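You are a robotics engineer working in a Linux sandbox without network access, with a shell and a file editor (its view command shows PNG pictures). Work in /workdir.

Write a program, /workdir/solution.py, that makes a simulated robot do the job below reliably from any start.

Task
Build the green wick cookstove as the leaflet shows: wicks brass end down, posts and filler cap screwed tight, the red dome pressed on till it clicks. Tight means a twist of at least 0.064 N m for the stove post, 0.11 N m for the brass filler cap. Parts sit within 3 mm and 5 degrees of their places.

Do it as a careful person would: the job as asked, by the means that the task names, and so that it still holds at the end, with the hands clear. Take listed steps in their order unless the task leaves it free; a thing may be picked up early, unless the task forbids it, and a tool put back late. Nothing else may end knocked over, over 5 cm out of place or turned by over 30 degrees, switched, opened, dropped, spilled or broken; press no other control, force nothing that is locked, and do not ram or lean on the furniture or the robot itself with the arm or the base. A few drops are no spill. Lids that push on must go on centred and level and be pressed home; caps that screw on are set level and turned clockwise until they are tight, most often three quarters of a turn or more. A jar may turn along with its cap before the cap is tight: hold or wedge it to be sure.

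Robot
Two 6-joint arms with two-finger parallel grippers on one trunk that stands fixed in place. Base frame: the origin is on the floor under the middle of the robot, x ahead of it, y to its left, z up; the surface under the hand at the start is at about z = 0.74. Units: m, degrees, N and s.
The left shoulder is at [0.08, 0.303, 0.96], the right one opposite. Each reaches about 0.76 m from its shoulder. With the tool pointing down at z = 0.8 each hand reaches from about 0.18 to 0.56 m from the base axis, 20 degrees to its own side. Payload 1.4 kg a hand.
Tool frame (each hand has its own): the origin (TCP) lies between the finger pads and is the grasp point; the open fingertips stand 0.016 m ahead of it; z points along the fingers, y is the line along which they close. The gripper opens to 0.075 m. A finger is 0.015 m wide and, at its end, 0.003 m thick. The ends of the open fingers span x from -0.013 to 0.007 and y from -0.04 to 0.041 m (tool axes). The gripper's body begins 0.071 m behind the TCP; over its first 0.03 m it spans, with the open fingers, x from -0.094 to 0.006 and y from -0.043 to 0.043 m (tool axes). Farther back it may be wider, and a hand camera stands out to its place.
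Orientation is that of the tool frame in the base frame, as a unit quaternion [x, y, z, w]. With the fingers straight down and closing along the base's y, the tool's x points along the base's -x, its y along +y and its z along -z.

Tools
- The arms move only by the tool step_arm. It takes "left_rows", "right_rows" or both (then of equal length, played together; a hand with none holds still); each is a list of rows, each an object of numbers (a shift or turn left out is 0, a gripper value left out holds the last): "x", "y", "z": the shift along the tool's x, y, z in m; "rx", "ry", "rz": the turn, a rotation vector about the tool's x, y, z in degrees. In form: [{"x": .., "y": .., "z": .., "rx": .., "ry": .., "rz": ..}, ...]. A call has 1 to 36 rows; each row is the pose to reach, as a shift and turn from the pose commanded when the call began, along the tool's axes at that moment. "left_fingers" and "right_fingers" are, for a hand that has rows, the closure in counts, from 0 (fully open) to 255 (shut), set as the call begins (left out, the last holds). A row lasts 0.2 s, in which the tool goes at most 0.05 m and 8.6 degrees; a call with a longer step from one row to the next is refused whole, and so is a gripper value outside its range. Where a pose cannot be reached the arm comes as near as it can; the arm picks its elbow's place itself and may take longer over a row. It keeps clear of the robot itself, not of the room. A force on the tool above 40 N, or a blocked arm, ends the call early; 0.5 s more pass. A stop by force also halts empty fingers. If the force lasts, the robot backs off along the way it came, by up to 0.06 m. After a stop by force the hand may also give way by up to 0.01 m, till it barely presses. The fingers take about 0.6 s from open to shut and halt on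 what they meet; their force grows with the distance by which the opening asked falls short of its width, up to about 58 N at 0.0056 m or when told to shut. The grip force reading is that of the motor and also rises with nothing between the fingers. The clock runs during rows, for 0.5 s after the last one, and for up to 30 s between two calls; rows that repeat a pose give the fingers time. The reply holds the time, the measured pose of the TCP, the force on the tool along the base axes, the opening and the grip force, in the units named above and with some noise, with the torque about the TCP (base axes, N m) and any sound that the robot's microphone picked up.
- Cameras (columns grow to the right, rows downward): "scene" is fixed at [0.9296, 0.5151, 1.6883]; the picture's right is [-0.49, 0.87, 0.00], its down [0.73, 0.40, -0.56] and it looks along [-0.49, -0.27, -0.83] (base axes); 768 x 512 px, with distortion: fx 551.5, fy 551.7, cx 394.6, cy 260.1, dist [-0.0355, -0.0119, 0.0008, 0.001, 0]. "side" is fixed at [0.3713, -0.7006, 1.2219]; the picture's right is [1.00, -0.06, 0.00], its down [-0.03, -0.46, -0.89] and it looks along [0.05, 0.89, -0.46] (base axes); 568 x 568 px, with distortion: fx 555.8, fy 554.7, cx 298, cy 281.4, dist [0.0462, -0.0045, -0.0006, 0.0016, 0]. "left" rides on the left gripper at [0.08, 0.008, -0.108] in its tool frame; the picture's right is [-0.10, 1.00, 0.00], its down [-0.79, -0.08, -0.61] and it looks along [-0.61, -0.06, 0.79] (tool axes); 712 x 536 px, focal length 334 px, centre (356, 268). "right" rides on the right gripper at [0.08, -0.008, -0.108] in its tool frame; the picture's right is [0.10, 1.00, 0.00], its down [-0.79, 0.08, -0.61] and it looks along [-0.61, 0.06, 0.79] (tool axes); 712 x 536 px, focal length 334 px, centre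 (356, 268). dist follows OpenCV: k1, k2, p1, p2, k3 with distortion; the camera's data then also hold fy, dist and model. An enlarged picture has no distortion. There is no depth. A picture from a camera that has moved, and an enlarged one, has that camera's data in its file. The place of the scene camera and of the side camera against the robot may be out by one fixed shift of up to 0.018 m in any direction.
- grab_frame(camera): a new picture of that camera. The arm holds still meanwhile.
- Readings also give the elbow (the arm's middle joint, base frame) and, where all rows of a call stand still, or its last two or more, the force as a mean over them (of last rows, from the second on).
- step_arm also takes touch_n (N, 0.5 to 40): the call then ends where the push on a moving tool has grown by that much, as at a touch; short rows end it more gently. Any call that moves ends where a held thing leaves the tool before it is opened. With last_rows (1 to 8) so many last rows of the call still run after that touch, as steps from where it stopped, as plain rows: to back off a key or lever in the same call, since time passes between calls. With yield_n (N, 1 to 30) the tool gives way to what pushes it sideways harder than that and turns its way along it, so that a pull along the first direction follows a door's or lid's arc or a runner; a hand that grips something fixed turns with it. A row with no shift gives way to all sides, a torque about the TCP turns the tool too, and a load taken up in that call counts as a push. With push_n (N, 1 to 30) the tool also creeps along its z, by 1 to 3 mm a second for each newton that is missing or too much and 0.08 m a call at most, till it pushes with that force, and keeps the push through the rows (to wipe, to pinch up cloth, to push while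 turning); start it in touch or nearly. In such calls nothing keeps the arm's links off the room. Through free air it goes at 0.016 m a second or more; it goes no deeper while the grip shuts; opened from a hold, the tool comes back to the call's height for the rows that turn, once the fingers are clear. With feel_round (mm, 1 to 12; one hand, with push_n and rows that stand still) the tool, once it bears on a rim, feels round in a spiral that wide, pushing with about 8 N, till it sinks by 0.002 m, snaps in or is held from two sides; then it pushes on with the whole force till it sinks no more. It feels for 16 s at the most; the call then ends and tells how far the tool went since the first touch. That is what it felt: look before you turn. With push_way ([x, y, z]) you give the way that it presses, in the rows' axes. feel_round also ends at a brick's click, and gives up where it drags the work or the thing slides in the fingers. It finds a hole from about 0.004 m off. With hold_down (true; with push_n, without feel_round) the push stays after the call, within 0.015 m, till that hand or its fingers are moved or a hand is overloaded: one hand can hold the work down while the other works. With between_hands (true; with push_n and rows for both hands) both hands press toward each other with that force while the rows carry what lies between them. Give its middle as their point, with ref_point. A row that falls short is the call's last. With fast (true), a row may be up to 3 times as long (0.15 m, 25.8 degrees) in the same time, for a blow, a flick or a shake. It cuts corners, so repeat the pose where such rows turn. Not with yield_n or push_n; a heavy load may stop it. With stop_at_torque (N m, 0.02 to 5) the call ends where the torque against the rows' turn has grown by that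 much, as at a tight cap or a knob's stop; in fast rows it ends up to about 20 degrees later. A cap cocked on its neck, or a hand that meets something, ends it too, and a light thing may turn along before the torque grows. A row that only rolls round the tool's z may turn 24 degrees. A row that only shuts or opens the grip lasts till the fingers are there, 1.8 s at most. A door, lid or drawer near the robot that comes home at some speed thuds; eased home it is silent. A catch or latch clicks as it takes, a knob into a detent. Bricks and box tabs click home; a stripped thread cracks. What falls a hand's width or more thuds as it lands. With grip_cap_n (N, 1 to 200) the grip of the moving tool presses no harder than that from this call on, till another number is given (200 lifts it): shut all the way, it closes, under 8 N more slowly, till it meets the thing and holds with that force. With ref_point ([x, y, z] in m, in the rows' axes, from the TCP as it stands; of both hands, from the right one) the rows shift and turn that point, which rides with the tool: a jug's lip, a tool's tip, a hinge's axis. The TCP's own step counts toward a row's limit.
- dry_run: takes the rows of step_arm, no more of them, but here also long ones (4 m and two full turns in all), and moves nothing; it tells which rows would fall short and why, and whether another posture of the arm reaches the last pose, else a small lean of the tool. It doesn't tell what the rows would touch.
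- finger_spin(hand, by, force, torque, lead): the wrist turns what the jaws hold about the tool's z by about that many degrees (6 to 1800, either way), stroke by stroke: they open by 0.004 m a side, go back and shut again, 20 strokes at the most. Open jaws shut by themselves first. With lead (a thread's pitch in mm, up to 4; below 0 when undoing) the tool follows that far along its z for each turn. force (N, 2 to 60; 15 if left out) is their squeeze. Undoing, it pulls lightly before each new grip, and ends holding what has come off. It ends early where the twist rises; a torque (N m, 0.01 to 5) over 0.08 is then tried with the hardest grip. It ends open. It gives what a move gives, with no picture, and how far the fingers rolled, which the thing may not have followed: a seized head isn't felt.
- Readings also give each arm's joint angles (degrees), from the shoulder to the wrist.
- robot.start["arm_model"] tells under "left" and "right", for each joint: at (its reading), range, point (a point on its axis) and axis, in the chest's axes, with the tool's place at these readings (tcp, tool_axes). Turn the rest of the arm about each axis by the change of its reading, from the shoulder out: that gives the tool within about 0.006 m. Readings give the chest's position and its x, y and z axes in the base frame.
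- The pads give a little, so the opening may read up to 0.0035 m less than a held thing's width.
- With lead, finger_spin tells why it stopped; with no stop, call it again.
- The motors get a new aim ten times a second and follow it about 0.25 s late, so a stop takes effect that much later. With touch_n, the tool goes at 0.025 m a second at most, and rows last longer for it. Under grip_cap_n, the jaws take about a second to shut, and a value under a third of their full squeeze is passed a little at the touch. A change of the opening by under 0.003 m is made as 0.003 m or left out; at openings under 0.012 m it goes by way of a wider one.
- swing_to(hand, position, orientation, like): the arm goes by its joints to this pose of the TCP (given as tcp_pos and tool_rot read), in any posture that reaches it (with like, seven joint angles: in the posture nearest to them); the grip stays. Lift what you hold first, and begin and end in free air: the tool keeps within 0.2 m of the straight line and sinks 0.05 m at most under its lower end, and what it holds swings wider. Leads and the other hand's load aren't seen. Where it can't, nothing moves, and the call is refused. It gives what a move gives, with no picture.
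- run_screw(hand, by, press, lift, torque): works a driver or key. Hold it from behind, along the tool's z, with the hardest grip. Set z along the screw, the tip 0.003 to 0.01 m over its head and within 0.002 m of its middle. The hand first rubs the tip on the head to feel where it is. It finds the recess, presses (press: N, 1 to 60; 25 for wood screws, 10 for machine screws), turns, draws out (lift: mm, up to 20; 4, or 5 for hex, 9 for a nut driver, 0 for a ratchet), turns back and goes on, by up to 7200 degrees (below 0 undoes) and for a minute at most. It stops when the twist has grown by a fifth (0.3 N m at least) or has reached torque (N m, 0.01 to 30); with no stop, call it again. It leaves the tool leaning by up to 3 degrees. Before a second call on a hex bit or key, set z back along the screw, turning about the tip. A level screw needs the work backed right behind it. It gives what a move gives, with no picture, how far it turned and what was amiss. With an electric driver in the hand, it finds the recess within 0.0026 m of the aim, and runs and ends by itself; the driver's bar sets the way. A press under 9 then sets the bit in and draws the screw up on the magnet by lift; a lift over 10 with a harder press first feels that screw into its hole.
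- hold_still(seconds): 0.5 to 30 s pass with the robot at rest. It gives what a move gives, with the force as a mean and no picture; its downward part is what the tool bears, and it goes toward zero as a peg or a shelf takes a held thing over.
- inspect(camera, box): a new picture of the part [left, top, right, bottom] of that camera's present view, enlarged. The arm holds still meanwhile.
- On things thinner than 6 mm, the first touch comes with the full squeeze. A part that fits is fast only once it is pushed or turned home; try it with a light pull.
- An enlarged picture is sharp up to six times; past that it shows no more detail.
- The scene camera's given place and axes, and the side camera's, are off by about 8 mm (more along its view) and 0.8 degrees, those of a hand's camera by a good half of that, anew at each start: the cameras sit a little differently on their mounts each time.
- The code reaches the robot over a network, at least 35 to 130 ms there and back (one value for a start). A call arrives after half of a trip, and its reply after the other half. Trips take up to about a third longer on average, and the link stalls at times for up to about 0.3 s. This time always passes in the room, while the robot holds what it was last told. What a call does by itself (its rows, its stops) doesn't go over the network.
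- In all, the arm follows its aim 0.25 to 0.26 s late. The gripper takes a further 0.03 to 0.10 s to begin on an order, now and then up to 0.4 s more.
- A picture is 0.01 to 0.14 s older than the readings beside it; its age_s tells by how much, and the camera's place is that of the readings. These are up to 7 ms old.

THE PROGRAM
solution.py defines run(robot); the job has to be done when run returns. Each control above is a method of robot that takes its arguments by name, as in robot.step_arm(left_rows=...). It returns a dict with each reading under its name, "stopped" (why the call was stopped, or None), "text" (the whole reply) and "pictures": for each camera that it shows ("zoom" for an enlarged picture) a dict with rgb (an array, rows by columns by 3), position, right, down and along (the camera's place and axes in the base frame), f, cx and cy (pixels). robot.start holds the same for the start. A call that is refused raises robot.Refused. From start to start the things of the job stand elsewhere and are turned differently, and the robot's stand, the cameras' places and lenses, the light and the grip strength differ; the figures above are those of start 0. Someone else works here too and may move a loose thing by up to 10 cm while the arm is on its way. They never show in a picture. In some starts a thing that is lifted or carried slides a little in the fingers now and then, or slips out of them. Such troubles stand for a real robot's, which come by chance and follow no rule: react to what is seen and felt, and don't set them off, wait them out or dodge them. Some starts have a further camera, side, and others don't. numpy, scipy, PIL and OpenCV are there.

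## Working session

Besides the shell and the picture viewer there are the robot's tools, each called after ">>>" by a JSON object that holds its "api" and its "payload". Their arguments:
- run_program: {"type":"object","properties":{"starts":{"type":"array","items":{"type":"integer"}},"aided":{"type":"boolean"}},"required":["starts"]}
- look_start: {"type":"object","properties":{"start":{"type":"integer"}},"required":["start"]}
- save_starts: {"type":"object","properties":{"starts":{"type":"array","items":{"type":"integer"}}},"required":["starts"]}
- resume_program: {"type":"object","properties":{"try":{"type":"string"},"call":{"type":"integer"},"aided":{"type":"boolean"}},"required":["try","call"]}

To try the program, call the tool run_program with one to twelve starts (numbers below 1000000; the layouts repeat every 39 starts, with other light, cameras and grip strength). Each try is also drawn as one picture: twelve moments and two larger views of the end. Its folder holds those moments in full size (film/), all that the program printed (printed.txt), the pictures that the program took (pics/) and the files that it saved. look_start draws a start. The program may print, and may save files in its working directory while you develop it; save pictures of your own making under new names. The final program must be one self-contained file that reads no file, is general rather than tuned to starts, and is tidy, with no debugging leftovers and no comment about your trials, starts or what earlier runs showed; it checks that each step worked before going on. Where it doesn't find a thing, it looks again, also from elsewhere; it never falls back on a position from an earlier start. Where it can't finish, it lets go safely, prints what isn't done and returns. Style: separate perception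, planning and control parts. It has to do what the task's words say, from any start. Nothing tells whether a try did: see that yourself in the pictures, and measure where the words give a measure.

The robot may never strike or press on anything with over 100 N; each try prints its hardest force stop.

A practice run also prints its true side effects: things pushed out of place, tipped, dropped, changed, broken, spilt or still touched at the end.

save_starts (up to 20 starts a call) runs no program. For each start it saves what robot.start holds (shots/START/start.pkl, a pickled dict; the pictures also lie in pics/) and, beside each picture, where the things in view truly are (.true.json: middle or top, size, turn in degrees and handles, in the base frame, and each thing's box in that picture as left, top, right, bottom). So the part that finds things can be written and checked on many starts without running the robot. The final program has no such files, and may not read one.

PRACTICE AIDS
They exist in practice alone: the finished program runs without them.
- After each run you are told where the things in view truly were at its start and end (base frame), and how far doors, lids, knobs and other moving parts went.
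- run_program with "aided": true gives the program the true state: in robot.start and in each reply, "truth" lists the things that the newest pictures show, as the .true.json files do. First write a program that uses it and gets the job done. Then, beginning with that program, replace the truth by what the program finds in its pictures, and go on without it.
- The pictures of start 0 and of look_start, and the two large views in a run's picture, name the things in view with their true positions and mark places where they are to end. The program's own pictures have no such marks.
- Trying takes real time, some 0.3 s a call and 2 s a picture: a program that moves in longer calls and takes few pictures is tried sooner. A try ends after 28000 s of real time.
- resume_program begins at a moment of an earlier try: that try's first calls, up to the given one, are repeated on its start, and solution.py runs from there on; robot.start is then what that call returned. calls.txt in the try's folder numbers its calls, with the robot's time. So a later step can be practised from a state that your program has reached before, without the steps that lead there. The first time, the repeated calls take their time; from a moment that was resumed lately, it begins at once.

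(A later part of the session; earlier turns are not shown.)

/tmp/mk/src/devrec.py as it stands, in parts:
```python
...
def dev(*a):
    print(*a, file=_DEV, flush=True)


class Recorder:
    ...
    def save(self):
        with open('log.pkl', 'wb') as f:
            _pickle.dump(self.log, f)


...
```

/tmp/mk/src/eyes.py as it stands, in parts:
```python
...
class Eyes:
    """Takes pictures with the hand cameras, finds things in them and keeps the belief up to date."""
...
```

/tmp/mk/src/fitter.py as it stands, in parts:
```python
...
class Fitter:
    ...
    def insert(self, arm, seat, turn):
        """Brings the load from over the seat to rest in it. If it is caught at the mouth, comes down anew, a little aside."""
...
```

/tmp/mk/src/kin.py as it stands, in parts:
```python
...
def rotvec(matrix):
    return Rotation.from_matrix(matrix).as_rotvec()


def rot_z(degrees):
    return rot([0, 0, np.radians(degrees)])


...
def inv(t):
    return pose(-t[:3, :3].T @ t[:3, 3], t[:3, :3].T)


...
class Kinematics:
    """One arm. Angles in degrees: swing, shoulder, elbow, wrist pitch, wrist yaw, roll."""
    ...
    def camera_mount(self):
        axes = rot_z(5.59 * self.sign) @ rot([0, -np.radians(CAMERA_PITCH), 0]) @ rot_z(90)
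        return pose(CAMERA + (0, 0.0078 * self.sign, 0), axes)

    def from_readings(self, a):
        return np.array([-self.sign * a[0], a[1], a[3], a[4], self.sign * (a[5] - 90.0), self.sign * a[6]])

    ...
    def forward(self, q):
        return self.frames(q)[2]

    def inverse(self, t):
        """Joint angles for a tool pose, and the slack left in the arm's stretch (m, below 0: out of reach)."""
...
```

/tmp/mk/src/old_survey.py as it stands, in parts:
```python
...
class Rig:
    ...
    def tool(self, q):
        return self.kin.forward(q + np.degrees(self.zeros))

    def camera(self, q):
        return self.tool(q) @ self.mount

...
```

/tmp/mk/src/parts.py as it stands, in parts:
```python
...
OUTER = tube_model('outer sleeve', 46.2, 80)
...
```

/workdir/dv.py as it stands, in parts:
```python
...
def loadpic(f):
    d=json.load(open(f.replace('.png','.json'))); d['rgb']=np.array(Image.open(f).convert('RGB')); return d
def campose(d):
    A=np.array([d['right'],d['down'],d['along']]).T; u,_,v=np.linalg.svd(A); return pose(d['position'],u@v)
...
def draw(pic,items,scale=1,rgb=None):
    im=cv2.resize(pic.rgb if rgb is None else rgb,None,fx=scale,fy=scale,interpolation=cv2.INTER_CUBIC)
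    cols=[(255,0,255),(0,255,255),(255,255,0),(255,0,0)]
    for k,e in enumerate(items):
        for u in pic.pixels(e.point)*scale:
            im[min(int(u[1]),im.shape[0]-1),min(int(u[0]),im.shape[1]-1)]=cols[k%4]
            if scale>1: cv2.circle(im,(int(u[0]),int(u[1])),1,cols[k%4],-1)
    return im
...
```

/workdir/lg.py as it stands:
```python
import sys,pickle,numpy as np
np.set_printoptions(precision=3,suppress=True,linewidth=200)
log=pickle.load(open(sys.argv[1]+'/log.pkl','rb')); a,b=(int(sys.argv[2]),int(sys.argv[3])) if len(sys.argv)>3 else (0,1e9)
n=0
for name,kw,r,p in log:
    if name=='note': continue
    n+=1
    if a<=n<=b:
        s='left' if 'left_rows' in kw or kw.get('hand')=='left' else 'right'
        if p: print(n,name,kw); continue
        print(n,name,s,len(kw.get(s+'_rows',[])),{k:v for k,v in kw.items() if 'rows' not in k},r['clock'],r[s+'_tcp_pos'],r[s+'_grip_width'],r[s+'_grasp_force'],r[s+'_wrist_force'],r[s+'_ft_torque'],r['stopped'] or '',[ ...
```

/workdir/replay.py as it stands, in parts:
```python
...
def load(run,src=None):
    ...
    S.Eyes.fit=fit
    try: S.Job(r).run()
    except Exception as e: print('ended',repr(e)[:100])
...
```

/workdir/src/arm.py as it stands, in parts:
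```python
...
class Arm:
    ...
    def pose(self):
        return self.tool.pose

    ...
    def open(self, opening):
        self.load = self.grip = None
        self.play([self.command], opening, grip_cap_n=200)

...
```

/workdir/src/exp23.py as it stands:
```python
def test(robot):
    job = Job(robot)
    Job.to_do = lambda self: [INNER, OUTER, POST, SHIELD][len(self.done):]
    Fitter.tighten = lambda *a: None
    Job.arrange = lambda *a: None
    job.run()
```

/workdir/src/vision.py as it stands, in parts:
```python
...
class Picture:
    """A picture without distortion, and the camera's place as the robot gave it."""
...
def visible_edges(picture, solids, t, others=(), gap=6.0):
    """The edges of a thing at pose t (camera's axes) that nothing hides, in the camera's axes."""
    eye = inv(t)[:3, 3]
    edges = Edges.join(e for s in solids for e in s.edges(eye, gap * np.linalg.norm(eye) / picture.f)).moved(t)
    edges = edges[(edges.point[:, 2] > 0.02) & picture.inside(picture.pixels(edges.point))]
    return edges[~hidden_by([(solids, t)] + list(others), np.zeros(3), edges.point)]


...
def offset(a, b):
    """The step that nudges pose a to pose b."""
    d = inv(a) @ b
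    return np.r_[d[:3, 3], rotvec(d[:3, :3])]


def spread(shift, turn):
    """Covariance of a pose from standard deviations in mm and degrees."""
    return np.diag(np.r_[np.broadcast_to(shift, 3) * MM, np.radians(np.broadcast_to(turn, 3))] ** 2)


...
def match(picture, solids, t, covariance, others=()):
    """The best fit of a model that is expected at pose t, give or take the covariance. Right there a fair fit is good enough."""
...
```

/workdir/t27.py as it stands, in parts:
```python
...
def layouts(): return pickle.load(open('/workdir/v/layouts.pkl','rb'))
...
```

View /workdir/v/m.png

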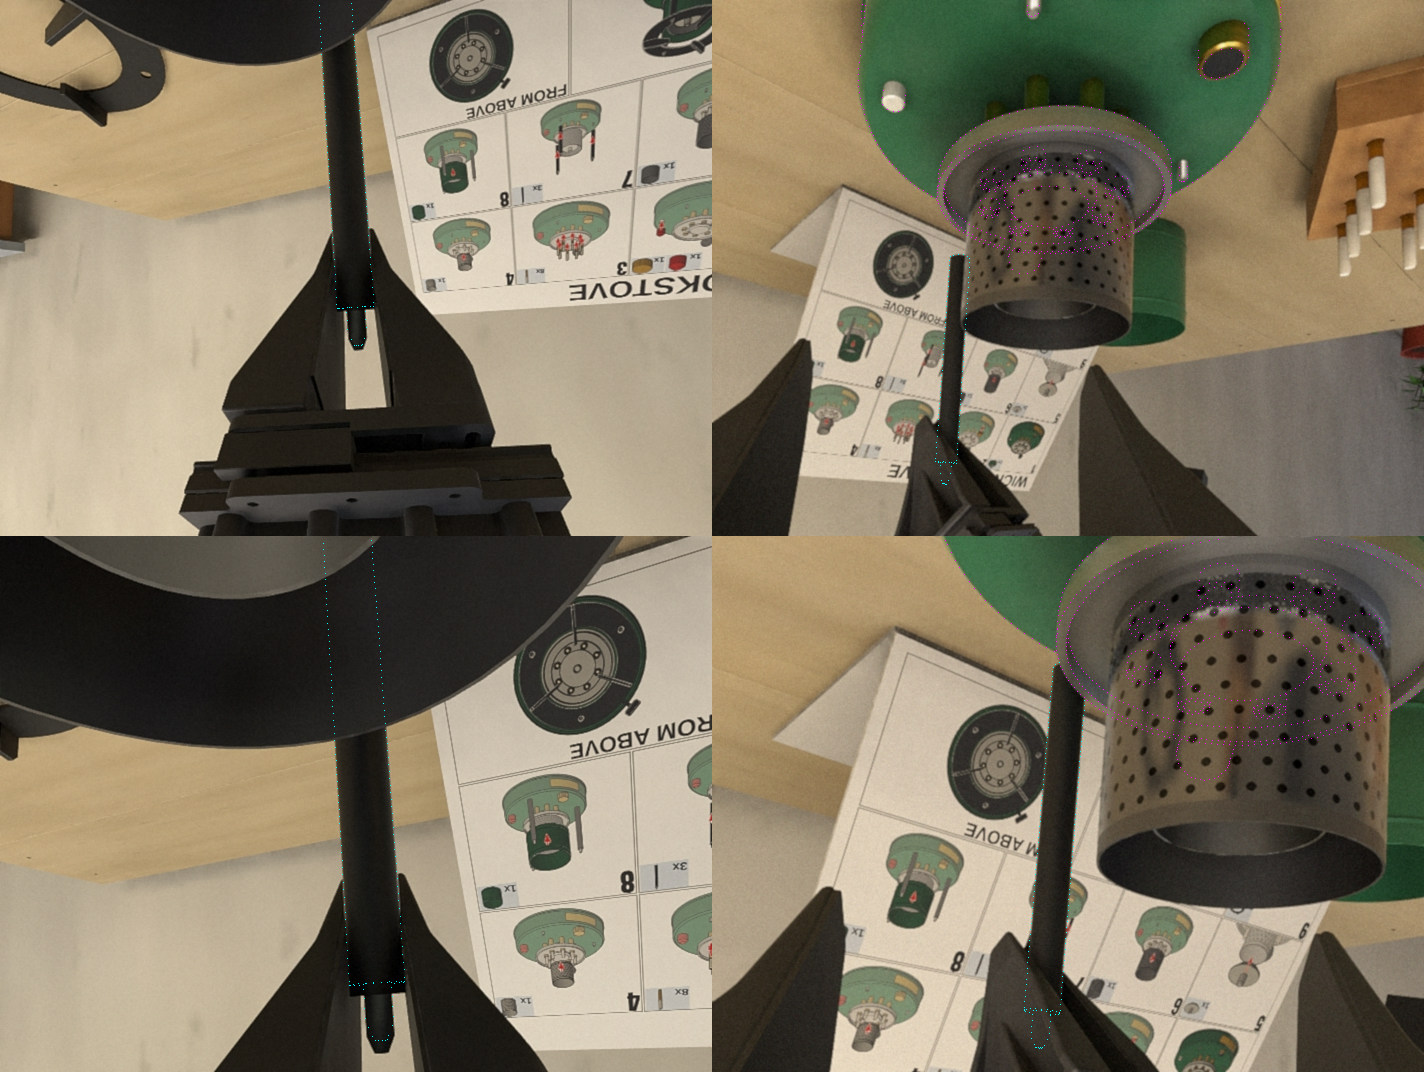

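```bash
cd /workdir && cat t41.py; ls runs/032_start12 runs/032_start6 | grep fits; cat > t42.py <<'E'
from dv import *
from parts import *
import parts
M={m.name:m for m in vars(parts).values() if isinstance(m,Model)}
D=pickle.load(open('runs/032_start12/fits.pkl','rb'))
np.set_printoptions(precision=2,suppress=True,linewidth=200)
U=np.r_[[1e3]*3,[57.3]*3]
for d in D:
    if d['name']=='post' and 116<d['n']<140:
        print(d['n'],d['file'][-12:],d['score'],d['count'],'sd',np.sqrt(np.diag(d['cov']))*U,'off',offset(d['t'],d['fit'])*U, 'ray',inv(d['t'])[:3,3]*1e3)
E
python t42.py
```

```text
from dv import *
from parts import *
import parts,vision,collections
M={m.name:m for m in vars(parts).values() if isinstance(m,Model)}
def data(pats,every=1,pick=lambda d:True):
    return [d for p in pats for f in sorted(glob.glob(f'runs/{p}*/fits.pkl')) for k,d in enumerate(pickle.load(open(f,'rb'))) if d['count']>25 and (k%every==0 or d['score']<.6) and pick(d)]
def redo(d,shift=0):
    p=Picture(loadpic(d['file'])); o=[(M[n].solids if isinstance(n,str) else hand_solids(n),t) for n,t in d['others']]
    return match(p,M[d['name']].solids,pose(shift*np.array([.8,-.6,0]))@d['t'],d['cov'],o)
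def variant(cone,lift):
    def contrast(self, edges, reach):
        at, normal = self.pixels(edges.point), self.normals(edges)
        spots = at[:, None] + np.arange(-reach - 2, reach + 3)[None, :, None] * normal[:, None]
        along = (normal[:, ::-1] * [1, -1])[:, None]
        colour = sum(self.sample(spots + k * along) for k in (-1.2, 0, 1.2)) / 3
        inward = (colour[:, :-2] - colour[:, 2:]) / 2
        if lift: inward=inward*(100/(colour[:,1:-1].mean(axis=2,keepdims=True)+15))**lift
        grey = inward.mean(axis=2, keepdims=True)
        vec = 2*inward - grey
        size = np.sqrt(np.mean(vec ** 2, axis=2))
        st=edges.step/np.maximum(np.linalg.norm(edges.step,axis=1,keepdims=True),1e-9)
        wrong_way = np.sum(inward * st[:, None], axis=2) < -cone*size*3**.5
        return np.where(wrong_way, 4 * size / (size + 12), size) * self.inside(spots[:, 1:-1], 2)
    Picture.contrast=contrast
if __name__=='__main__':
  D=data(['029'],6)
  for v in eval(sys.argv[1]):
    variant(*v); P=collections.defaultdict(list); N=collections.defaultdict(list); E=[]
    for d in D:
        if d['score']<.1: continue
        f=redo(d); P[d['name']].append(f.score); E.append(np.linalg.norm(offset(d['fit'],f.pose)[:3])*1e3)
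        g=redo(d,.03)
        if g.count>25 and np.linalg.norm((g.pose-f.pose)[:3,3])>.008: N[d['name']].append(g.score)
    print(v,'moved',np.percentile(E,[50,90,100]))
    for k in P: print('  %-15s'%k,len(P[k]),np.round(np.percentile(P[k],[0,10,50]),2),np.round(np.percentile(N[k] or [0],[50,90,100]),2))Traceback (most recent call last):
  File "/workdir/t42.py", line 5, in <module>
    D=pickle.load(open('runs/032_start12/fits.pkl','rb'))
                  ~~~~^^^^^^^^^^^^^^^^^^^^^^^^^^^^^^^^^^
FileNotFoundError: [Errno 2] No such file or directory: 'runs/032_start12/fits.pkl'
```

```bash
cd /workdir && sed -i 's/try: S.Job(r).run()/try: (S.test if hasattr(S,"test") else S.run)(r)/' replay.py && (python replay.py runs/032_start12 & python replay.py runs/032_start6; wait) && python t42.py
```

```text
205 94
ended KeyError(<sol.Model object at 0x7fd25f111490>)
159 82
118 138_zoom.png 0.9716387205445665 87 sd [4.09 5.56 1.6  2.43 1.66 1.52] off [ 0.7   2.89 -0.27  0.96 -0.29 -0.01] ray [ 51.66 116.35 145.42]
123 143_left.png 0.8185470943801602 58 sd [4.03 5.83 1.85 2.66 1.73 2.14] off [-0.25 -0.57  0.07 -0.12  0.04  0.  ] ray [ 51.76 116.11 143.42]
123 144_zoom.png 0.8557446832671473 52 sd [4.59 6.22 2.86 2.7  1.75 2.16] off [10.44  5.61 -6.63 -0.14  0.02  0.59] ray [-177.33  291.38  151.95]
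129 149_zoom.png 0.9456340408887889 36 sd [1.48 2.31 1.6  0.88 0.58 2.19] off [-0.4  -0.81  0.06  0.16 -0.06  0.02] ray [ 50.08 112.65 147.9 ]
129 150_zoom.png 0.9034238571251072 86 sd [1.97 2.56 1.57 0.89 0.59 2.21] off [-0.8  -3.21  0.77 -0.26 -0.51 -0.05] ray [-174.88  287.99  188.41]
137 158_zoom.png 0.9373734937314838 21 sd [1.45 2.2  1.61 0.87 0.58 2.25] off [ 0.03 -0.46 -0.01  0.08 -0.14  0.01] ray [ 50.87 114.22 146.44]
137 159_zoom.png 0.8989205935446585 87 sd [1.86 2.55 1.69 0.89 0.59 2.27] off [-1.85 -2.69  0.2  -0.12 -0.32 -0.08] ray [-174.98  290.26  202.54]
```

```bash
cd /workdir && cat dv.py | head -40; cat > t42.py <<'E'
from dv import *
from parts import *
import parts
M={m.name:m for m in vars(parts).values() if isinstance(m,Model)}
D=pickle.load(open('runs/032_start12/fits.pkl','rb'))
np.set_printoptions(precision=2,suppress=True,linewidth=200)
U=np.r_[[1e3]*3,[57.3]*3]
ims=[]
for d in D:
    if d['name']=='tank' and d['n'] in (123,129):
        p=Picture(loadpic(d['file'])); t=d['t']@pose((0,0,.095))
        f=match(p,OUTER.solids,t,d['cov']+spread(3,.5))
        print(d['n'],d['file'][-12:],'sd',np.sqrt(np.diag(d['cov']))*U,f.score,f.count,offset(t,f.pose)*U, [n for n,_ in d['others']])
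        ims.append(draw(p,[visible_edges(p,OUTER.solids,t,gap=5),visible_edges(p,OUTER.solids,f.pose,gap=5)],1))
Image.fromarray(np.vstack([np.hstack(ims[:2]),np.hstack(ims[2:])])).save('v/m.png')
E
python t42.py; python lg.py runs/032_start12 117 124 | cut -c1-260
```

```text
import sys; sys.path.insert(0,'/workdir/src')
import json,glob,pickle,cv2,numpy as np
from PIL import Image
from kin import *
np.set_printoptions(precision=4,suppress=True,linewidth=200)
def loadpic(f):
    d=json.load(open(f.replace('.png','.json'))); d['rgb']=np.array(Image.open(f).convert('RGB')); return d
def campose(d):
    A=np.array([d['right'],d['down'],d['along']]).T; u,_,v=np.linalg.svd(A); return pose(d['position'],u@v)
def proj(d,T,P):
    c=apply(inv(T),P); return c[...,:2]/c[...,2:]*d['f']+[d['cx'],d['cy']]
def holes(rgb):
    g=rgb.astype(np.float32); v=g.max(2)
    brass=((g[...,0]-g[...,2])>0.5*g[...,0])&(g[...,0]>70)
    n,lab,st,ce=cv2.connectedComponentsWithStats((v<50).astype(np.uint8))
    out=[]
    for i in range(1,n):
        if 15<st[i,4]<3000:
            m=(lab==i).astype(np.uint8); ring=cv2.dilate(m,np.ones((5,5)))>cv2.dilate(m,np.ones((3,3)))
            if brass[ring].mean()>0.4: out.append((*ce[i],st[i,4]))
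    return np.array(out)
def views(run):
    """(tag, side, q, picture) of each full hand picture of a survey"""
    log=pickle.load(open(run+'/log.pkl','rb')); out=[]
    files={}
    for f in glob.glob(run+'/pics/*.json'):
        d=json.load(open(f)); files[(tuple(d['position']),tuple(d['along']),d['f'],d['cx'],d['age_s'])]=f.replace('.json','.png')
    tag=None
    for name,kw,r,p in log:
        if name=='note':
            if kw=='view': tag=r
            continue
        if 'left_tcp_pos' in r: last=r
        for c,d in p.items():
            f=files.get((tuple(d['position']),tuple(d['along']),d['f'],d['cx'],d['age_s']))
            out.append(dict(tag=tag,cam=kw.get('camera'),kind=c,r=last,file=f,d=d))
    return out
from vision import *
def draw(pic,items,scale=1,rgb=None):
    im=cv2.resize(pic.rgb if rgb is None else rgb,None,fx=scale,fy=scale,interpolation=cv2.INTER_CUBIC)
123 143_left.png sd [2.86 3.44 1.94 0.42 0.27 1.24] 0.8296393859145861 60 [ 2.8  12.54  0.66  0.2  -0.04  0.02] [12, 'post', 'outer sleeve', 'inner sleeve']
123 144_zoom.png sd [3.17 3.37 2.83 0.36 0.33 1.23] 0.752246309528194 225 [-2.88  1.3  -2.81 -0.55 -0.33  0.01] [12, 75, 'post', 'post', 'outer sleeve', 'inner sleeve']
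129 149_zoom.png sd [1.78 2.19 1.57 0.34 0.26 0.33] 0.7607137033758289 116 [-5.18 -1.5  -1.41  0.79  0.34  0.02] [12, 'post', 'outer sleeve', 'inner sleeve']
129 150_zoom.png sd [0.41 0.39 0.36 0.12 0.12 0.15] 0.7250010497705257 384 [-3.07  2.31 -1.87 -0.23 -0.31  0.  ] [12, 75, 'post', 'post', 'outer sleeve', 'inner sleeve']
129 149_zoom.png sd [8.2  8.29 1.57 0.34 0.26 4.81] 0.7653417113662407 116 [-4.91 -0.67 -1.9   0.86 -0.04  0.03] [12, 'post', 'outer sleeve', 'inner sleeve']
129 150_zoom.png sd [8.01 8.01 0.37 0.12 0.13 4.8 ] 0.6566045124929499 382 [-4.51  4.19 -2.02  0.05 -0.19 -0.  ] [12, 75, 'post', 'post', 'outer sleeve', 'inner sleeve']
117 step_arm left 7 {} 168.7 [0.3678, -0.2023, 0.9382] 0.0122 50.4 [0.0, -0.5, -1.2] [-0.02, -0.02, -0.01]  
118 inspect {'camera': 'left', 'box': [103, 0, 590, 366]}
119 step_arm left 10 {} 172.5 [0.6581, 0.0626, 1.003] 0.0122 49.8 [-1.9, 3.0, -0.4] [-0.05, -0.19, 0.0]  
120 step_arm right 14 {} 176.1 [0.4695, -0.039, 0.9921] 0.0749 0.2 [1.0, -0.2, 0.7] [0.0, 0.02, 0.03]  
121 step_arm left 4 {} 177.5 [0.6523, 0.0658, 0.9954] 0.0122 49.7 [-0.5, 0.3, -1.6] [-0.01, -0.02, 0.01]  
122 grab_frame {'camera': 'left'}
123 inspect {'camera': 'right', 'box': [197, 0, 657, 346]}
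124 step_arm left 2 {} 179.1 [0.6525, 0.0599, 0.9697] 0.0122 49.6 [3.3, -1.1, -0.8] [0.04, -0.02, -0.02]  Traceback (most recent call last):
  File "/workdir/t42.py", line 15, in <module>
    Image.fromarray(np.vstack([np.hstack(ims[:2]),np.hstack(ims[2:])])).save('v/m.png')
                    ~~~~~~~~~^^^^^^^^^^^^^^^^^^^^^^^^^^^^^^^^^^^^^^^^^
    return _nx.concatenate(arrs, 0, dtype=dtype, casting=casting)
           ~~~~~~~~~~~~~~~^^^^^^^^^^^^^^^^^^^^^^^^^^^^^^^^^^^^^^^
ValueError: all the input array dimensions except for the concatenation axis must match exactly, but along dimension 1, the array at index 0 has size 1424 and the array at index 1 has size 2848
```

View /workdir/v/m.png

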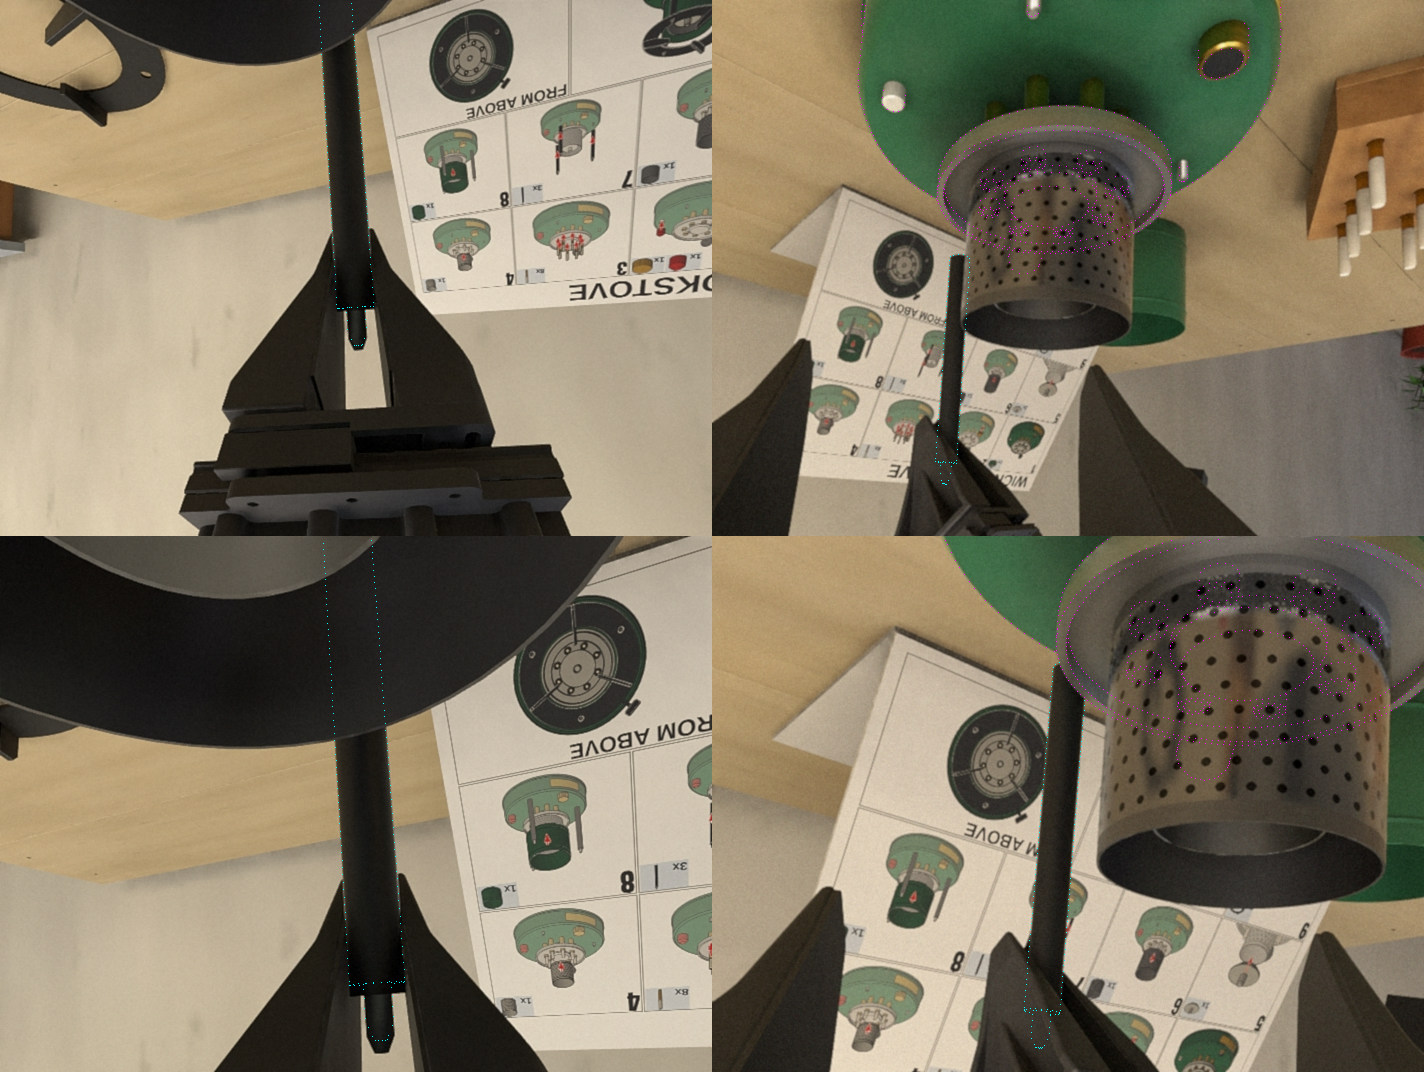

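```bash
cd /workdir && cat > t43.py <<'E'
from dv import *
from parts import *
np.set_printoptions(precision=2,suppress=True,linewidth=200)
log=[l for l in pickle.load(open('runs/032_start12/log.pkl','rb')) if l[0]!='note']
K=Kinematics('left')
for n in range(117,136):
    nm,kw,r,p=log[n-1]
    if nm=='step_arm':
        q=K.from_readings(r['left_joint angles']); t=pose(r['left_tcp_pos'],K.forward(q)[:3,:3])
        print(n,list(kw)[0],r['clock'],np.array(r['left_tcp_pos'])*1e3,'q',q,'fk-pos',(K.forward(q)-t)[:3,3]*1e3,'ik',K.inverse(t)[0],'slack %.1f'%(K.inverse(t)[1]*1e3),r['left_wrist_force'],r['left_joint angles'][2])
    elif kw['camera']=='left':
        d=list(p.values())[0]; t=campose(d)@inv(K.camera_mount()); print(n,'pic',t[:3,3]*1e3,K.inverse(t)[0],d['age_s'])
D=pickle.load(open('runs/032_start12/fits.pkl','rb'))
print(open('runs/032_start12/dev.txt').read().count('\n'))
E
python t43.py; grep -a "obs tank" runs/032_start12/dev.txt | cut -c1-150 | head -40; python - <<'E'
import pickle,numpy as np
L=pickle.load(open('/workdir/v/layouts.pkl','rb')); print(np.round(L[12]['tank'],3))
E
```

```text
117 left_rows 168.7 [ 367.8 -202.3  938.2] q [-60.6  40.6  69.6  22.7  11.1  14.6] fk-pos [-0.35 -0.28 -0.14] ik [-60.55  40.58  69.61  22.71  11.06  14.56] slack 60.1 [0.0, -0.5, -1.2] 0.0
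118 pic [ 367.58 -201.65  937.92] [-60.56  40.46  69.85  22.64  11.13  14.56] 0.02
119 left_rows 172.5 [ 658.1   62.6 1003. ] q [-21.8  58.3  25.2  44.5   1.2   3.2] fk-pos [-0.17 -0.65  0.5 ] ik [-21.73  58.03  25.84  44.13   1.14   3.16] slack 2.9 [-1.9, 3.0, -0.4] 0.0
120 right_rows 176.1 [652.3  65.8 995.4] q [-21.7  58.7  24.9  46.8   1.2   3.1] fk-pos [-0.13 -0.26 -0.52] ik [-21.67  58.94  24.31  47.15   1.18   3.08] slack 2.2 [-1.5, -0.2, -0.2] 0.0
121 left_rows 177.5 [652.3  65.8 995.4] q [-21.7  58.7  24.9  46.8   1.2   3.1] fk-pos [-0.13 -0.26 -0.52] ik [-21.67  58.94  24.31  47.15   1.18   3.08] slack 2.2 [-0.5, 0.3, -1.6] 0.0
122 pic [652.01  66.45 994.77] [-21.65  58.35  25.57  46.52   1.27   3.09] 0.025
124 left_rows 179.1 [652.5  59.9 969.7] q [-22.   58.7  30.   43.    0.8   3.2] fk-pos [0.25 0.47 0.33] ik [-22.06  58.59  30.29  42.82   0.84   3.24] slack 5.4 [3.3, -1.1, -0.8] 0.0
125 left_rows 179.8 [655.5  57.  965. ] q [-22.2  59.7  29.4  42.3   0.8   3.2] fk-pos [-0.05 -0.14  0.16] ik [-22.18  59.66  29.51  42.23   0.79   3.19] slack 4.9 [2.9, -0.6, -0.9] 0.0
126 left_rows 180.6 [655.4  56.9 959.8] q [-22.2  59.4  31.   41.2   0.8   3.2] fk-pos [ 0.06 -0.05  0.47] ik [-22.2   59.27  31.36  40.97   0.8    3.2 ] slack 6.1 [3.3, -1.6, -1.1] 0.0
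127 left_rows 182.0 [655.3  56.4 960.2] q [-22.2  58.6  32.8  39.9   0.9   3.7] fk-pos [ 0.22  0.33 -0.26] ik [-22.24  58.58  32.77  39.94   0.93   3.73] slack 7.1 [2.7, -1.0, 0.0] 0.0
128 pic [655.19  56.74 959.62] [-22.2   58.44  33.17  39.73   0.87   3.66] 0.014
130 left_rows 183.7 [654.3  57.1 956.6] q [-22.2  57.4  35.8  38.1   0.9   3.6] fk-pos [-0.01  0.21  0.26] ik [-22.22  57.42  35.82  38.06   0.92   3.61] slack 9.5 [2.9, -1.6, -1.1] 0.0
131 left_rows 184.5 [654.1  57.3 954.9] q [-22.2  56.2  38.7  35.9   0.9   3.6] fk-pos [0.1  0.05 0.54] ik [-22.21  56.12  38.98  35.7    0.91   3.61] slack 12.4 [4.1, -1.1, -0.7] 0.0
132 left_rows 185.3 [654.3  58.  951.8] q [-22.1  56.1  39.7  35.1   0.9   3.7] fk-pos [ 0.29  0.32 -0.16] ik [-22.14  56.04  39.78  35.08   0.93   3.73] slack 13.2 [4.7, -0.8, 0.4] 0.0
133 left_rows 186.1 [654.3  58.2 949.1] q [-22.1  56.   40.4  34.5   0.9   3.7] fk-pos [0.38 0.08 0.3 ] ik [-22.12  55.83  40.79  34.28   0.92   3.71] slack 14.3 [3.3, -1.7, -0.5] 0.0
134 left_rows 187.0 [655.1  58.3 946.9] q [-22.1  55.1  43.   32.3   0.8   3.6] fk-pos [-0.36 -0.28 -0.17] ik [-22.06  55.21  42.76  32.43   0.77   3.57] slack 16.4 [0.0, -1.5, 4.0] 0.0
135 left_rows 188.4 [655.1  58.3 947. ] q [-22.1  55.1  43.   32.2   0.9   3.6] fk-pos [ 0.06 -0.13 -0.  ] ik [-22.09  55.05  43.08  32.16   0.89   3.59] slack 16.8 [1.8, -1.0, 3.3] 0.0
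144
[13 13 39] obs tank f334 score 0.78 n571 [13.91 -6.03 16.12  3.39 -3.11  0.09]
[15 13 44] obs tank f334 score 0.78 n563 [ 3.03 -0.08  1.18 -0.11 -0.1  -0.04]
[17 14 48] obs tank f334 score 0.78 n516 [-0.97  0.27  1.46  0.16 -0.01  0.24]
[19 14 51] obs tank f334 score 0.76 n550 [-0.25  0.63 -0.75  0.07  0.03 -0.17]
[23 14 63] obs tank f334 score 0.73 n566 [-2.88 14.94 13.68  0.98  2.88 -2.96]
[26 15 67] obs tank f334 score 0.73 n561 [-1.68 -0.78 -0.03 -0.17  0.12  0.14]
[28 15 70] obs tank f334 score 0.71 n515 [ 4.44 -4.62 -6.34 -0.67 -0.45 -0.07]
[31 15 75] obs tank f334 score 0.72 n557 [-1.2   3.81  3.63  0.47  0.32 -0.21]
[47 41 155] obs tank f508 score 0.83 n459 [ 3.55  3.46  2.77  0.3  -0.47 -0.05]
[47 41 155] obs tank f697 score 0.75 n731 [-1.1   0.99  2.45  0.08  0.24 -0.29]
[51 41 162] obs tank f712 score 0.81 n384 [ 2.16 -1.12  0.52 -0.   -0.15 -0.27]
[51 41 162] obs tank f1217 score 0.75 n620 [-0.23  0.19  0.23 -0.04  0.14  0.1 ]
[68 42 186] obs tank f802 score 0.82 n409 [ 0.13 -0.17 -0.85 -0.08 -0.12  0.05]
[68 42 186] obs tank f1467 score 0.73 n570 [ 0.05 -0.29  0.09 -0.01  0.12 -0.  ]
[86 45 217] obs tank f546 score 0.85 n171 [ 1.24  1.1   3.12 -0.03 -0.42  0.15]
[86 45 217] obs tank f574 score 0.77 n486 [ 0.61 -1.85 -0.06  0.08  0.23 -0.21]
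[92 46 226] obs tank f603 score 0.84 n209 [-0.84 -1.43  0.3  -0.13 -0.16  0.02]
[92 46 226] obs tank f1061 score 0.76 n356 [ 0.19 -0.01  0.21  0.    0.13  0.04]
[106 47 246] obs tank f681 score 0.81 n173 [ 0.04 -1.05 -0.59 -0.1  -0.13 -0.1 ]
[106 47 246] obs tank f1121 score 0.67 n327 [ 0.09  0.33  0.07  0.09  0.22 -1.04]
[123 55 298] obs tank f334 score 0.00 n0 [0. 0. 0. 0. 0. 0.]
[123 55 298] obs tank f517 score 0.74 n302 [-0.46 -0.63 -0.67 -0.05  0.17  0.59]
[129 56 308] obs tank f493 score 0.00 n0 [0. 0. 0. 0. 0. 0.]
[129 56 308] obs tank f877 score 0.62 n190 [ 0.06  0.17  0.38  0.1   0.04 -0.01]
[137 57 322] obs tank f495 score 0.00 n0 [0. 0. 0. 0. 0. 0.]
[137 57 322] obs tank f927 score 0.60 n174 [-0.03  0.16  0.06  0.03  0.01 -0.  ]
[144 57 343] obs tank f496 score 0.00 n0 [0. 0. 0. 0. 0. 0.]
[144 57 343] obs tank f927 score 0.61 n176 [-0.07  0.19 -0.02  0.03  0.01 -0.  ]
[152 58 362] obs tank f720 score 0.00 n0 [0. 0. 0. 0. 0. 0.]
[152 58 362] obs tank f951 score 0.68 n167 [-0.19 -0.17  0.11 -0.02  0.04  0.  ]
[156 59 370] obs tank f436 score 0.63 n88 [-6.15 -0.19  0.23 -0.17  0.1   0.6 ]
[156 59 370] obs tank f627 score 0.75 n357 [ 0.82 -0.18 -0.09 -0.04  0.03 -0.03]
[[-0.122  0.993  0.     0.561]
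 [-0.993 -0.122  0.     0.082]
 [ 0.     0.     1.     0.74 ]
 [ 0.     0.     0.     1.   ]]
```

```bash
cd /workdir && cat > t44.py <<'E'
from dv import *
from parts import *
np.set_printoptions(precision=1,suppress=True,linewidth=200)
K={s:Kinematics(s) for s in ('left','right')}
R=[]
for run in sorted(glob.glob('runs/02[79]_*')+glob.glob('runs/03[12]_*')):
    log=pickle.load(open(run+'/log.pkl','rb')); last={}; first=0; prev={}
    for nm,kw,r,p in log:
        if p:
            d=list(p.values())[0]; last[kw['camera']]=d
        if nm=='note' and kw=='observe' and r['score']>.6 and r['n']>35 and r['name'] in('tank','wick block','post block','outer sleeve','heat shield','pot ring','inner sleeve'):
            s=min(last,key=lambda s:np.linalg.norm(last[s]['position']-r['camera'][:3,3])); t=campose(last[s])@inv(K[s].camera_mount()); q,sl=K[s].inverse(t)
            a,b=r['camera']@r['expect'],r['camera']@r['fit']; d=rot_z(-q[0])@(b-a)[:3,3]*1e3; w=rot_z(-q[0])@np.degrees(rotvec(b[:3,:3]@a[:3,:3].T))
            if r['name'] in('tank','wick block','post block'): R.append((sl*1e3,run[5:],r['n'],s[0],r['name'][:5],q,d,w))
R.sort(key=lambda r:r[0])
for r in R[:45]: print('%.1f'%r[0],*r[1:])
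for lo,hi in((0,5),(5,10),(10,20),(20,40),(40,80),(80,400)):
    D=np.array([np.r_[r[6],r[7]] for r in R if lo<=r[0]<hi]); print(lo,hi,len(D),'mean',D.mean(0),'rms',np.sqrt((D**2).mean(0)))
E
python t44.py
```

```text
2.3 032_start6 143 l tank [-8.  59.6 24.7 63.4 10.8 19.2] [0.3 1.7 0.6] [ 0.2 -0.1  0.4]
3.2 029_start3 953 l tank [-47.4  52.1  26.6  85.5  -2.1   0.2] [ 2.2  1.4 -0.1] [-0.2 -0.7  0.2]
3.4 032_start6 169 l tank [-6.2 58.5 27.  61.6 -0.8  1.8] [-0.8  0.2  1.7] [0.1 0.  0.1]
3.6 029_start3 621 r tank [33.  54.6 27.3 64.8 -0.1 -3. ] [-2.7  0.1 -0.7] [0.  0.1 0. ]
3.7 027_start21 116 r tank [48.1 58.1 27.6 65.1  1.3  1.4] [-1.5  0.7  0.3] [0.1 0.1 0.1]
4.5 027_start21 605 r tank [36.  51.2 29.  63.8 22.7 25.8] [3.2 4.4 3. ] [ 0.2 -0.3  0.1]
4.7 027_start21 245 r tank [48.5 56.5 29.3 65.   1.5  0.8] [-1.1  0.7 -0.3] [0.  0.1 0.2]
5.6 027_start0 248 r tank [ 48.4  44.8  30.6  86.2  -7.7 -22.5] [ 0.3 -1.3  3. ] [-0.  -0.5 -0. ]
5.6 029_start3 770 r tank [49.2 54.7 30.7 70.1 -1.9 -8.6] [-0.6  1.1  0.4] [ 0. -0.  0.]
5.9 027_start21 201 r tank [48.1 54.7 31.2 65.6  1.7  0.8] [2.1 2.8 2.4] [ 0.2 -0.2  0.2]
6.0 027_start21 96 r tank [48.2 55.2 31.3 64.7  0.8  1. ] [-0.3  2.4  3.3] [0.6 0.1 0.3]
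6.2 029_start3 601 r tank [32.6 52.1 31.6 63.9  0.1 -3.5] [-0.7 -0.1 -2.2] [-0.   0.2  0.4]
6.5 032_start6 47 l tank [-15.5  54.7  31.9  66.9  -1.1  -0.3] [ 2.6 -2.8  1.6] [-0.5 -0.3  0.1]
6.5 027_start0 167 r tank [55.2 48.8 32.  72.4 -0.4 -0.8] [-0.8  1.2  0.4] [-0.   0.2  0.3]
7.2 027_start21 230 r tank [47.2 57.9 33.  65.6 11.5 19.9] [0.5 1.  0.8] [ 0.3 -0.1  0. ]
7.9 029_start3 643 l tank [-27.1  60.7  33.9  66.5 -30.5 -55.5] [-1.3  0.7  1.1] [ 0.2 -0.3 -0.2]
8.6 029_start3 881 l tank [-47.2  48.8  34.7  80.4  -1.6   0.4] [ 1.2 -0.2  0.6] [-0.2 -0.4 -0.4]
9.7 029_start3 682 l tank [-26.8  59.3  36.   65.5 -30.5 -56.1] [ 0.6  1.2 -0.7] [ 0.1 -0.3 -0.1]
9.8 029_start3 658 l tank [-26.9  59.5  36.1  65.7 -30.2 -55.9] [0.4 0.4 0. ] [ 0.1 -0.3 -0.1]
10.0 029_start3 650 l tank [-26.8  59.4  36.4  65.5 -30.7 -55.4] [0.7 0.5 0. ] [ 0.2 -0.4 -0.2]
10.1 029_start3 674 l tank [-27.   59.   36.4  65.5 -30.3 -55.9] [ 0.6 -0.2 -0.1] [ 0.1 -0.2 -0.1]
10.2 029_start3 666 l tank [-26.9  58.5  36.6  65.1 -31.  -55.3] [ 0.5  0.4 -0.4] [ 0.2 -0.2 -0.1]
10.3 029_start3 748 r tank [48.8 52.2 36.7 67.2 -1.9 -8.6] [0.2 2.7 0.8] [ 0.2 -0.3  0.5]
10.3 029_start3 705 l tank [-26.9  58.9  36.7  65.4 -30.5 -55.9] [ 1.2  0.1 -0.3] [ 0.1 -0.3 -0.1]
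10.9 029_start4 259 l tank [-33.8  54.2  37.3  68.8   1.5   1.2] [ 0.3 -0.3  1.9] [-0.1 -0.1  0.1]
11.0 032_start6 148 l tank [-6.5 53.9 37.4 55.1  1.   3.6] [-0.1  1.   1.2] [-0.2 -0.1  0.2]
11.2 029_start3 689 l tank [-27.   58.5  37.6  64.6 -30.6 -56. ] [0.8 0.3 0.5] [ 0.1 -0.2 -0.1]
12.2 032_start12 86 l tank [-19.8  43.9  38.7  63.3   3.5   6. ] [ 1.3 -1.   3.1] [-0.4 -0.1  0.2]
12.2 027_start21 149 l tank [-9.9 45.7 38.7 74.8  0.1 -0.6] [-0.8 -0.4  0.2] [0.  0.2 0.1]
12.4 029_start3 697 l tank [-26.9  58.   39.   63.9 -30.2 -55.7] [ 0.6  0.2 -0.4] [ 0.1 -0.3 -0.1]
13.0 027_start21 623 r tank [36.2 47.1 39.5 52.3 24.6 25.7] [-1.6 -2.1 -0.1] [-0.1  0.1 -0.1]
13.4 032_start6 162 l tank [-6.2 53.9 40.  53.  -0.9  1.3] [-0.7  0.2  0.9] [-0.1  0.1  0.2]
13.6 032_start6 66 l tank [-14.7  52.3  40.1  59.4  -1.7  -0.1] [-0.2  0.8 -0.1] [-0.  -0.1  0. ]
14.2 032_start6 122 l tank [-6.4 52.7 40.7 52.7 -0.9  1.2] [-0.5  0.6  0.4] [-0.3 -0.1 -0. ]
15.1 029_start3 533 l tank [-36.3  43.9  41.6  77.3  -2.6  -1.8] [-0.8  0.1  1.1] [-0.  -0.1 -0.1]
15.7 027_start21 234 r tank [47.8 54.4 42.1 57.4  6.   8.1] [0.7 2.4 1.6] [ 0.1 -0.1  0.1]
16.7 032_start6 156 l tank [-6.2 52.4 43.  50.8 -0.8  1.3] [-1.1  0.3  0.7] [-0.3  0.1  0.2]
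16.8 032_start6 116 l tank [-6.4 47.2 43.1 53.  -1.6  1.5] [ 1.7 -1.   2.1] [-0.2 -0.2 -0. ]
17.1 027_start21 101 r tank [48.1 53.1 43.4 54.5  1.5  1.7] [-0.2 -0.4  0.5] [ 0.1  0.1 -0. ]
17.4 029_start4 587 l tank [-26.   39.5  43.6  81.5   0.1  -0.8] [-1.3 -1.7  0.1] [ 0.1  0.1 -0.2]
17.4 029_start4 500 l tank [-35.4  43.6  43.6  72.6  -1.9  -6.4] [0.5 0.  1.9] [-0.  -0.2 -0.1]
17.6 032_start6 53 l tank [-14.9  51.1  43.8  58.2  -1.4  -0.3] [0.1 0.  1.2] [-0.3 -0.2 -0. ]
17.7 029_start4 574 r tank [45.7 50.7 43.9 50.6  2.9  1.1] [0.6 2.5 1.3] [ 0.3 -0.2 -0.4]
18.0 027_start0 151 r tank [55.  43.8 44.1 66.2 -1.1 -0.9] [1.9 2.6 0.9] [ 0.3 -0.4 -0.1]
18.0 027_start21 68 l tank [-30.6  63.2  44.1  41.8  16.9  24.4] [0.1 0.7 0.7] [ 0.  -0.1  0.1]
0 5 7 mean [-0.   1.3  0.6  0.1 -0.1  0.2] rms [1.9 1.9 1.4 0.2 0.3 0.2]
5 10 12 mean [ 0.3  0.5  0.9  0.1 -0.2  0. ] rms [1.2 1.5 1.7 0.3 0.3 0.2]
10 20 33 mean [ 0.3  0.3  0.9 -0.  -0.1  0. ] rms [1.  1.2 1.2 0.2 0.2 0.2]
20 40 60 mean [ 0.2 -0.2  0.4 -0.1 -0.1  0. ] rms [1.4 1.4 1.  0.2 0.2 0.2]
40 80 108 mean [ 0.  -0.   0.3 -0.  -0.   0. ] rms [1.  0.9 0.7 0.1 0.1 0.2]
80 400 275 mean [ 0.1 -0.  -0.2  0.  -0.  -0. ] rms [1.4 1.3 1.3 0.1 0.2 0.2]
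```

```bash
cd /workdir && cat > t45.py <<'E'
import replay,numpy as np,sys
from PIL import Image
S,r=replay.load('runs/032_start12'); S.debug=lambda *a:None
look0=S.Eyes.look; keep={}; ims=[]
sys.path.insert(0,'/workdir'); import dv
def look(e,arms,things,points=None,widely=()):
    v0=S.Eyes.view; V=[]
    def view(e,a,p=None): V.append(v0(e,a,p)); return V[-1]
    S.Eyes.view=view
    L=e.arms[0]
    if r.n<104: keep.update(l=L.tool.lasting.copy(),m=L.camera.local.copy())
    try: out=look0(e,arms,things,points,widely)
    finally: S.Eyes.view=v0
    if 100<r.n<150 and arms[0] is L:
        o=[t for t in e.things if t.model is S.OUTER][0]
        keep.setdefault('o',o.pose)
        cam=L.kin.forward(L.tool.q+keep['l'])@keep['m']; t=S.inv(cam)@keep['o']
        f=S.match(V[0].picture,S.OUTER.solids,t,S.spread(6,.3),V[0].screens)
        print(r.n,L.tool.q,'lasting',L.tool.lasting,'passing',L.tool.passing,'sleeve %.2f %d'%(f.score,f.count),S.rot_z(-L.tool.q[0])@(cam@f.pose-keep['o'])[:3,3]*1e3)
        if f.count>20 and r.n>110: ims.append(dv.draw(V[0].picture,[S.visible_edges(V[0].picture,S.OUTER.solids,u,gap=5) for u in(t,f.pose)],1))
    if r.n>145: raise SystemExit
    return out
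S.Eyes.look=look
try: S.test(r)
except SystemExit: pass
Image.fromarray(np.vstack([np.hstack(ims[:2]),np.hstack(ims[2:4])])).save('/workdir/v/m.png')
E
python t45.py
```

```text
106 [-19.8529  38.2265  61.8283  44.1943   3.3123   6.1316] lasting [-0.1154  0.7997 -0.5848  3.7961  1.6675 -0.05  ] passing [ 0.0573  0.1096 -0.0281 -0.1553 -0.268  -0.2458] sleeve 0.70 456 [ 0.236   0.1848 -1.066 ]
109 [-65.3687  19.1703  94.8671  20.9212  14.5385  17.413 ] lasting [-0.1069  0.8407 -0.6676  3.9274  1.6262 -0.1296] passing [-0.      0.0593  0.0544  0.4389 -0.075  -0.1916] sleeve 0.00 0 [0. 0. 0.]
112 [-60.7119  41.0577  69.2076  22.6026  10.9651  14.4214] lasting [-0.1247  0.8581 -0.648   3.9252  1.6461 -0.0603] passing [-0.07    0.2029  0.0096  0.2784  0.0146 -0.1491] sleeve 0.00 0 [-0.  0.  0.]
118 [-60.5558  40.4562  69.8474  22.6422  11.13    14.5616] lasting [-0.1249  0.8588 -0.6534  3.9262  1.6459 -0.0582] passing [-0.0376  0.1663 -0.0077  0.1158  0.0133 -0.1413] sleeve 0.00 0 [-0.  0.  0.]
123 [-21.6467  58.3542  25.5734  46.5157   1.2667   3.0887] lasting [-0.0825  0.9974 -0.8145  4.0282  1.6594 -0.2277] passing [ 0.1457  0.1456  0.2383  0.6919  0.1801 -0.0873] sleeve 0.81 61 [13.1431 -0.2464  2.1579]
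129 [-22.2043  58.4367  33.1657  39.7309   0.8664   3.6557] lasting [-0.0758  1.0099 -0.8554  4.0509  1.6664 -0.2488] passing [-0.0425  0.1259  0.0523  0.3208  0.1886 -0.0959] sleeve 0.76 121 [ 6.3012 -0.5951  1.8618]
137 [-22.0371  55.0084  43.2261  32.1155   0.8678   3.5986] lasting [-0.0796  1.0544 -0.9596  4.1098  1.6743 -0.2305] passing [-0.1534  0.1337 -0.0883 -0.0376  0.17   -0.09  ] sleeve 0.79 124 [0.7922 1.6042 1.018 ]
144 [-21.9779  53.7598  45.7267  31.1108   0.7356   3.4148] lasting [-0.0689  1.0583 -0.961   4.1023  1.6754 -0.2446] passing [-0.063   0.1444 -0.078  -0.0705  0.1941 -0.093 ] sleeve 0.80 128 [-0.0794  0.5355 -0.166 ]
```

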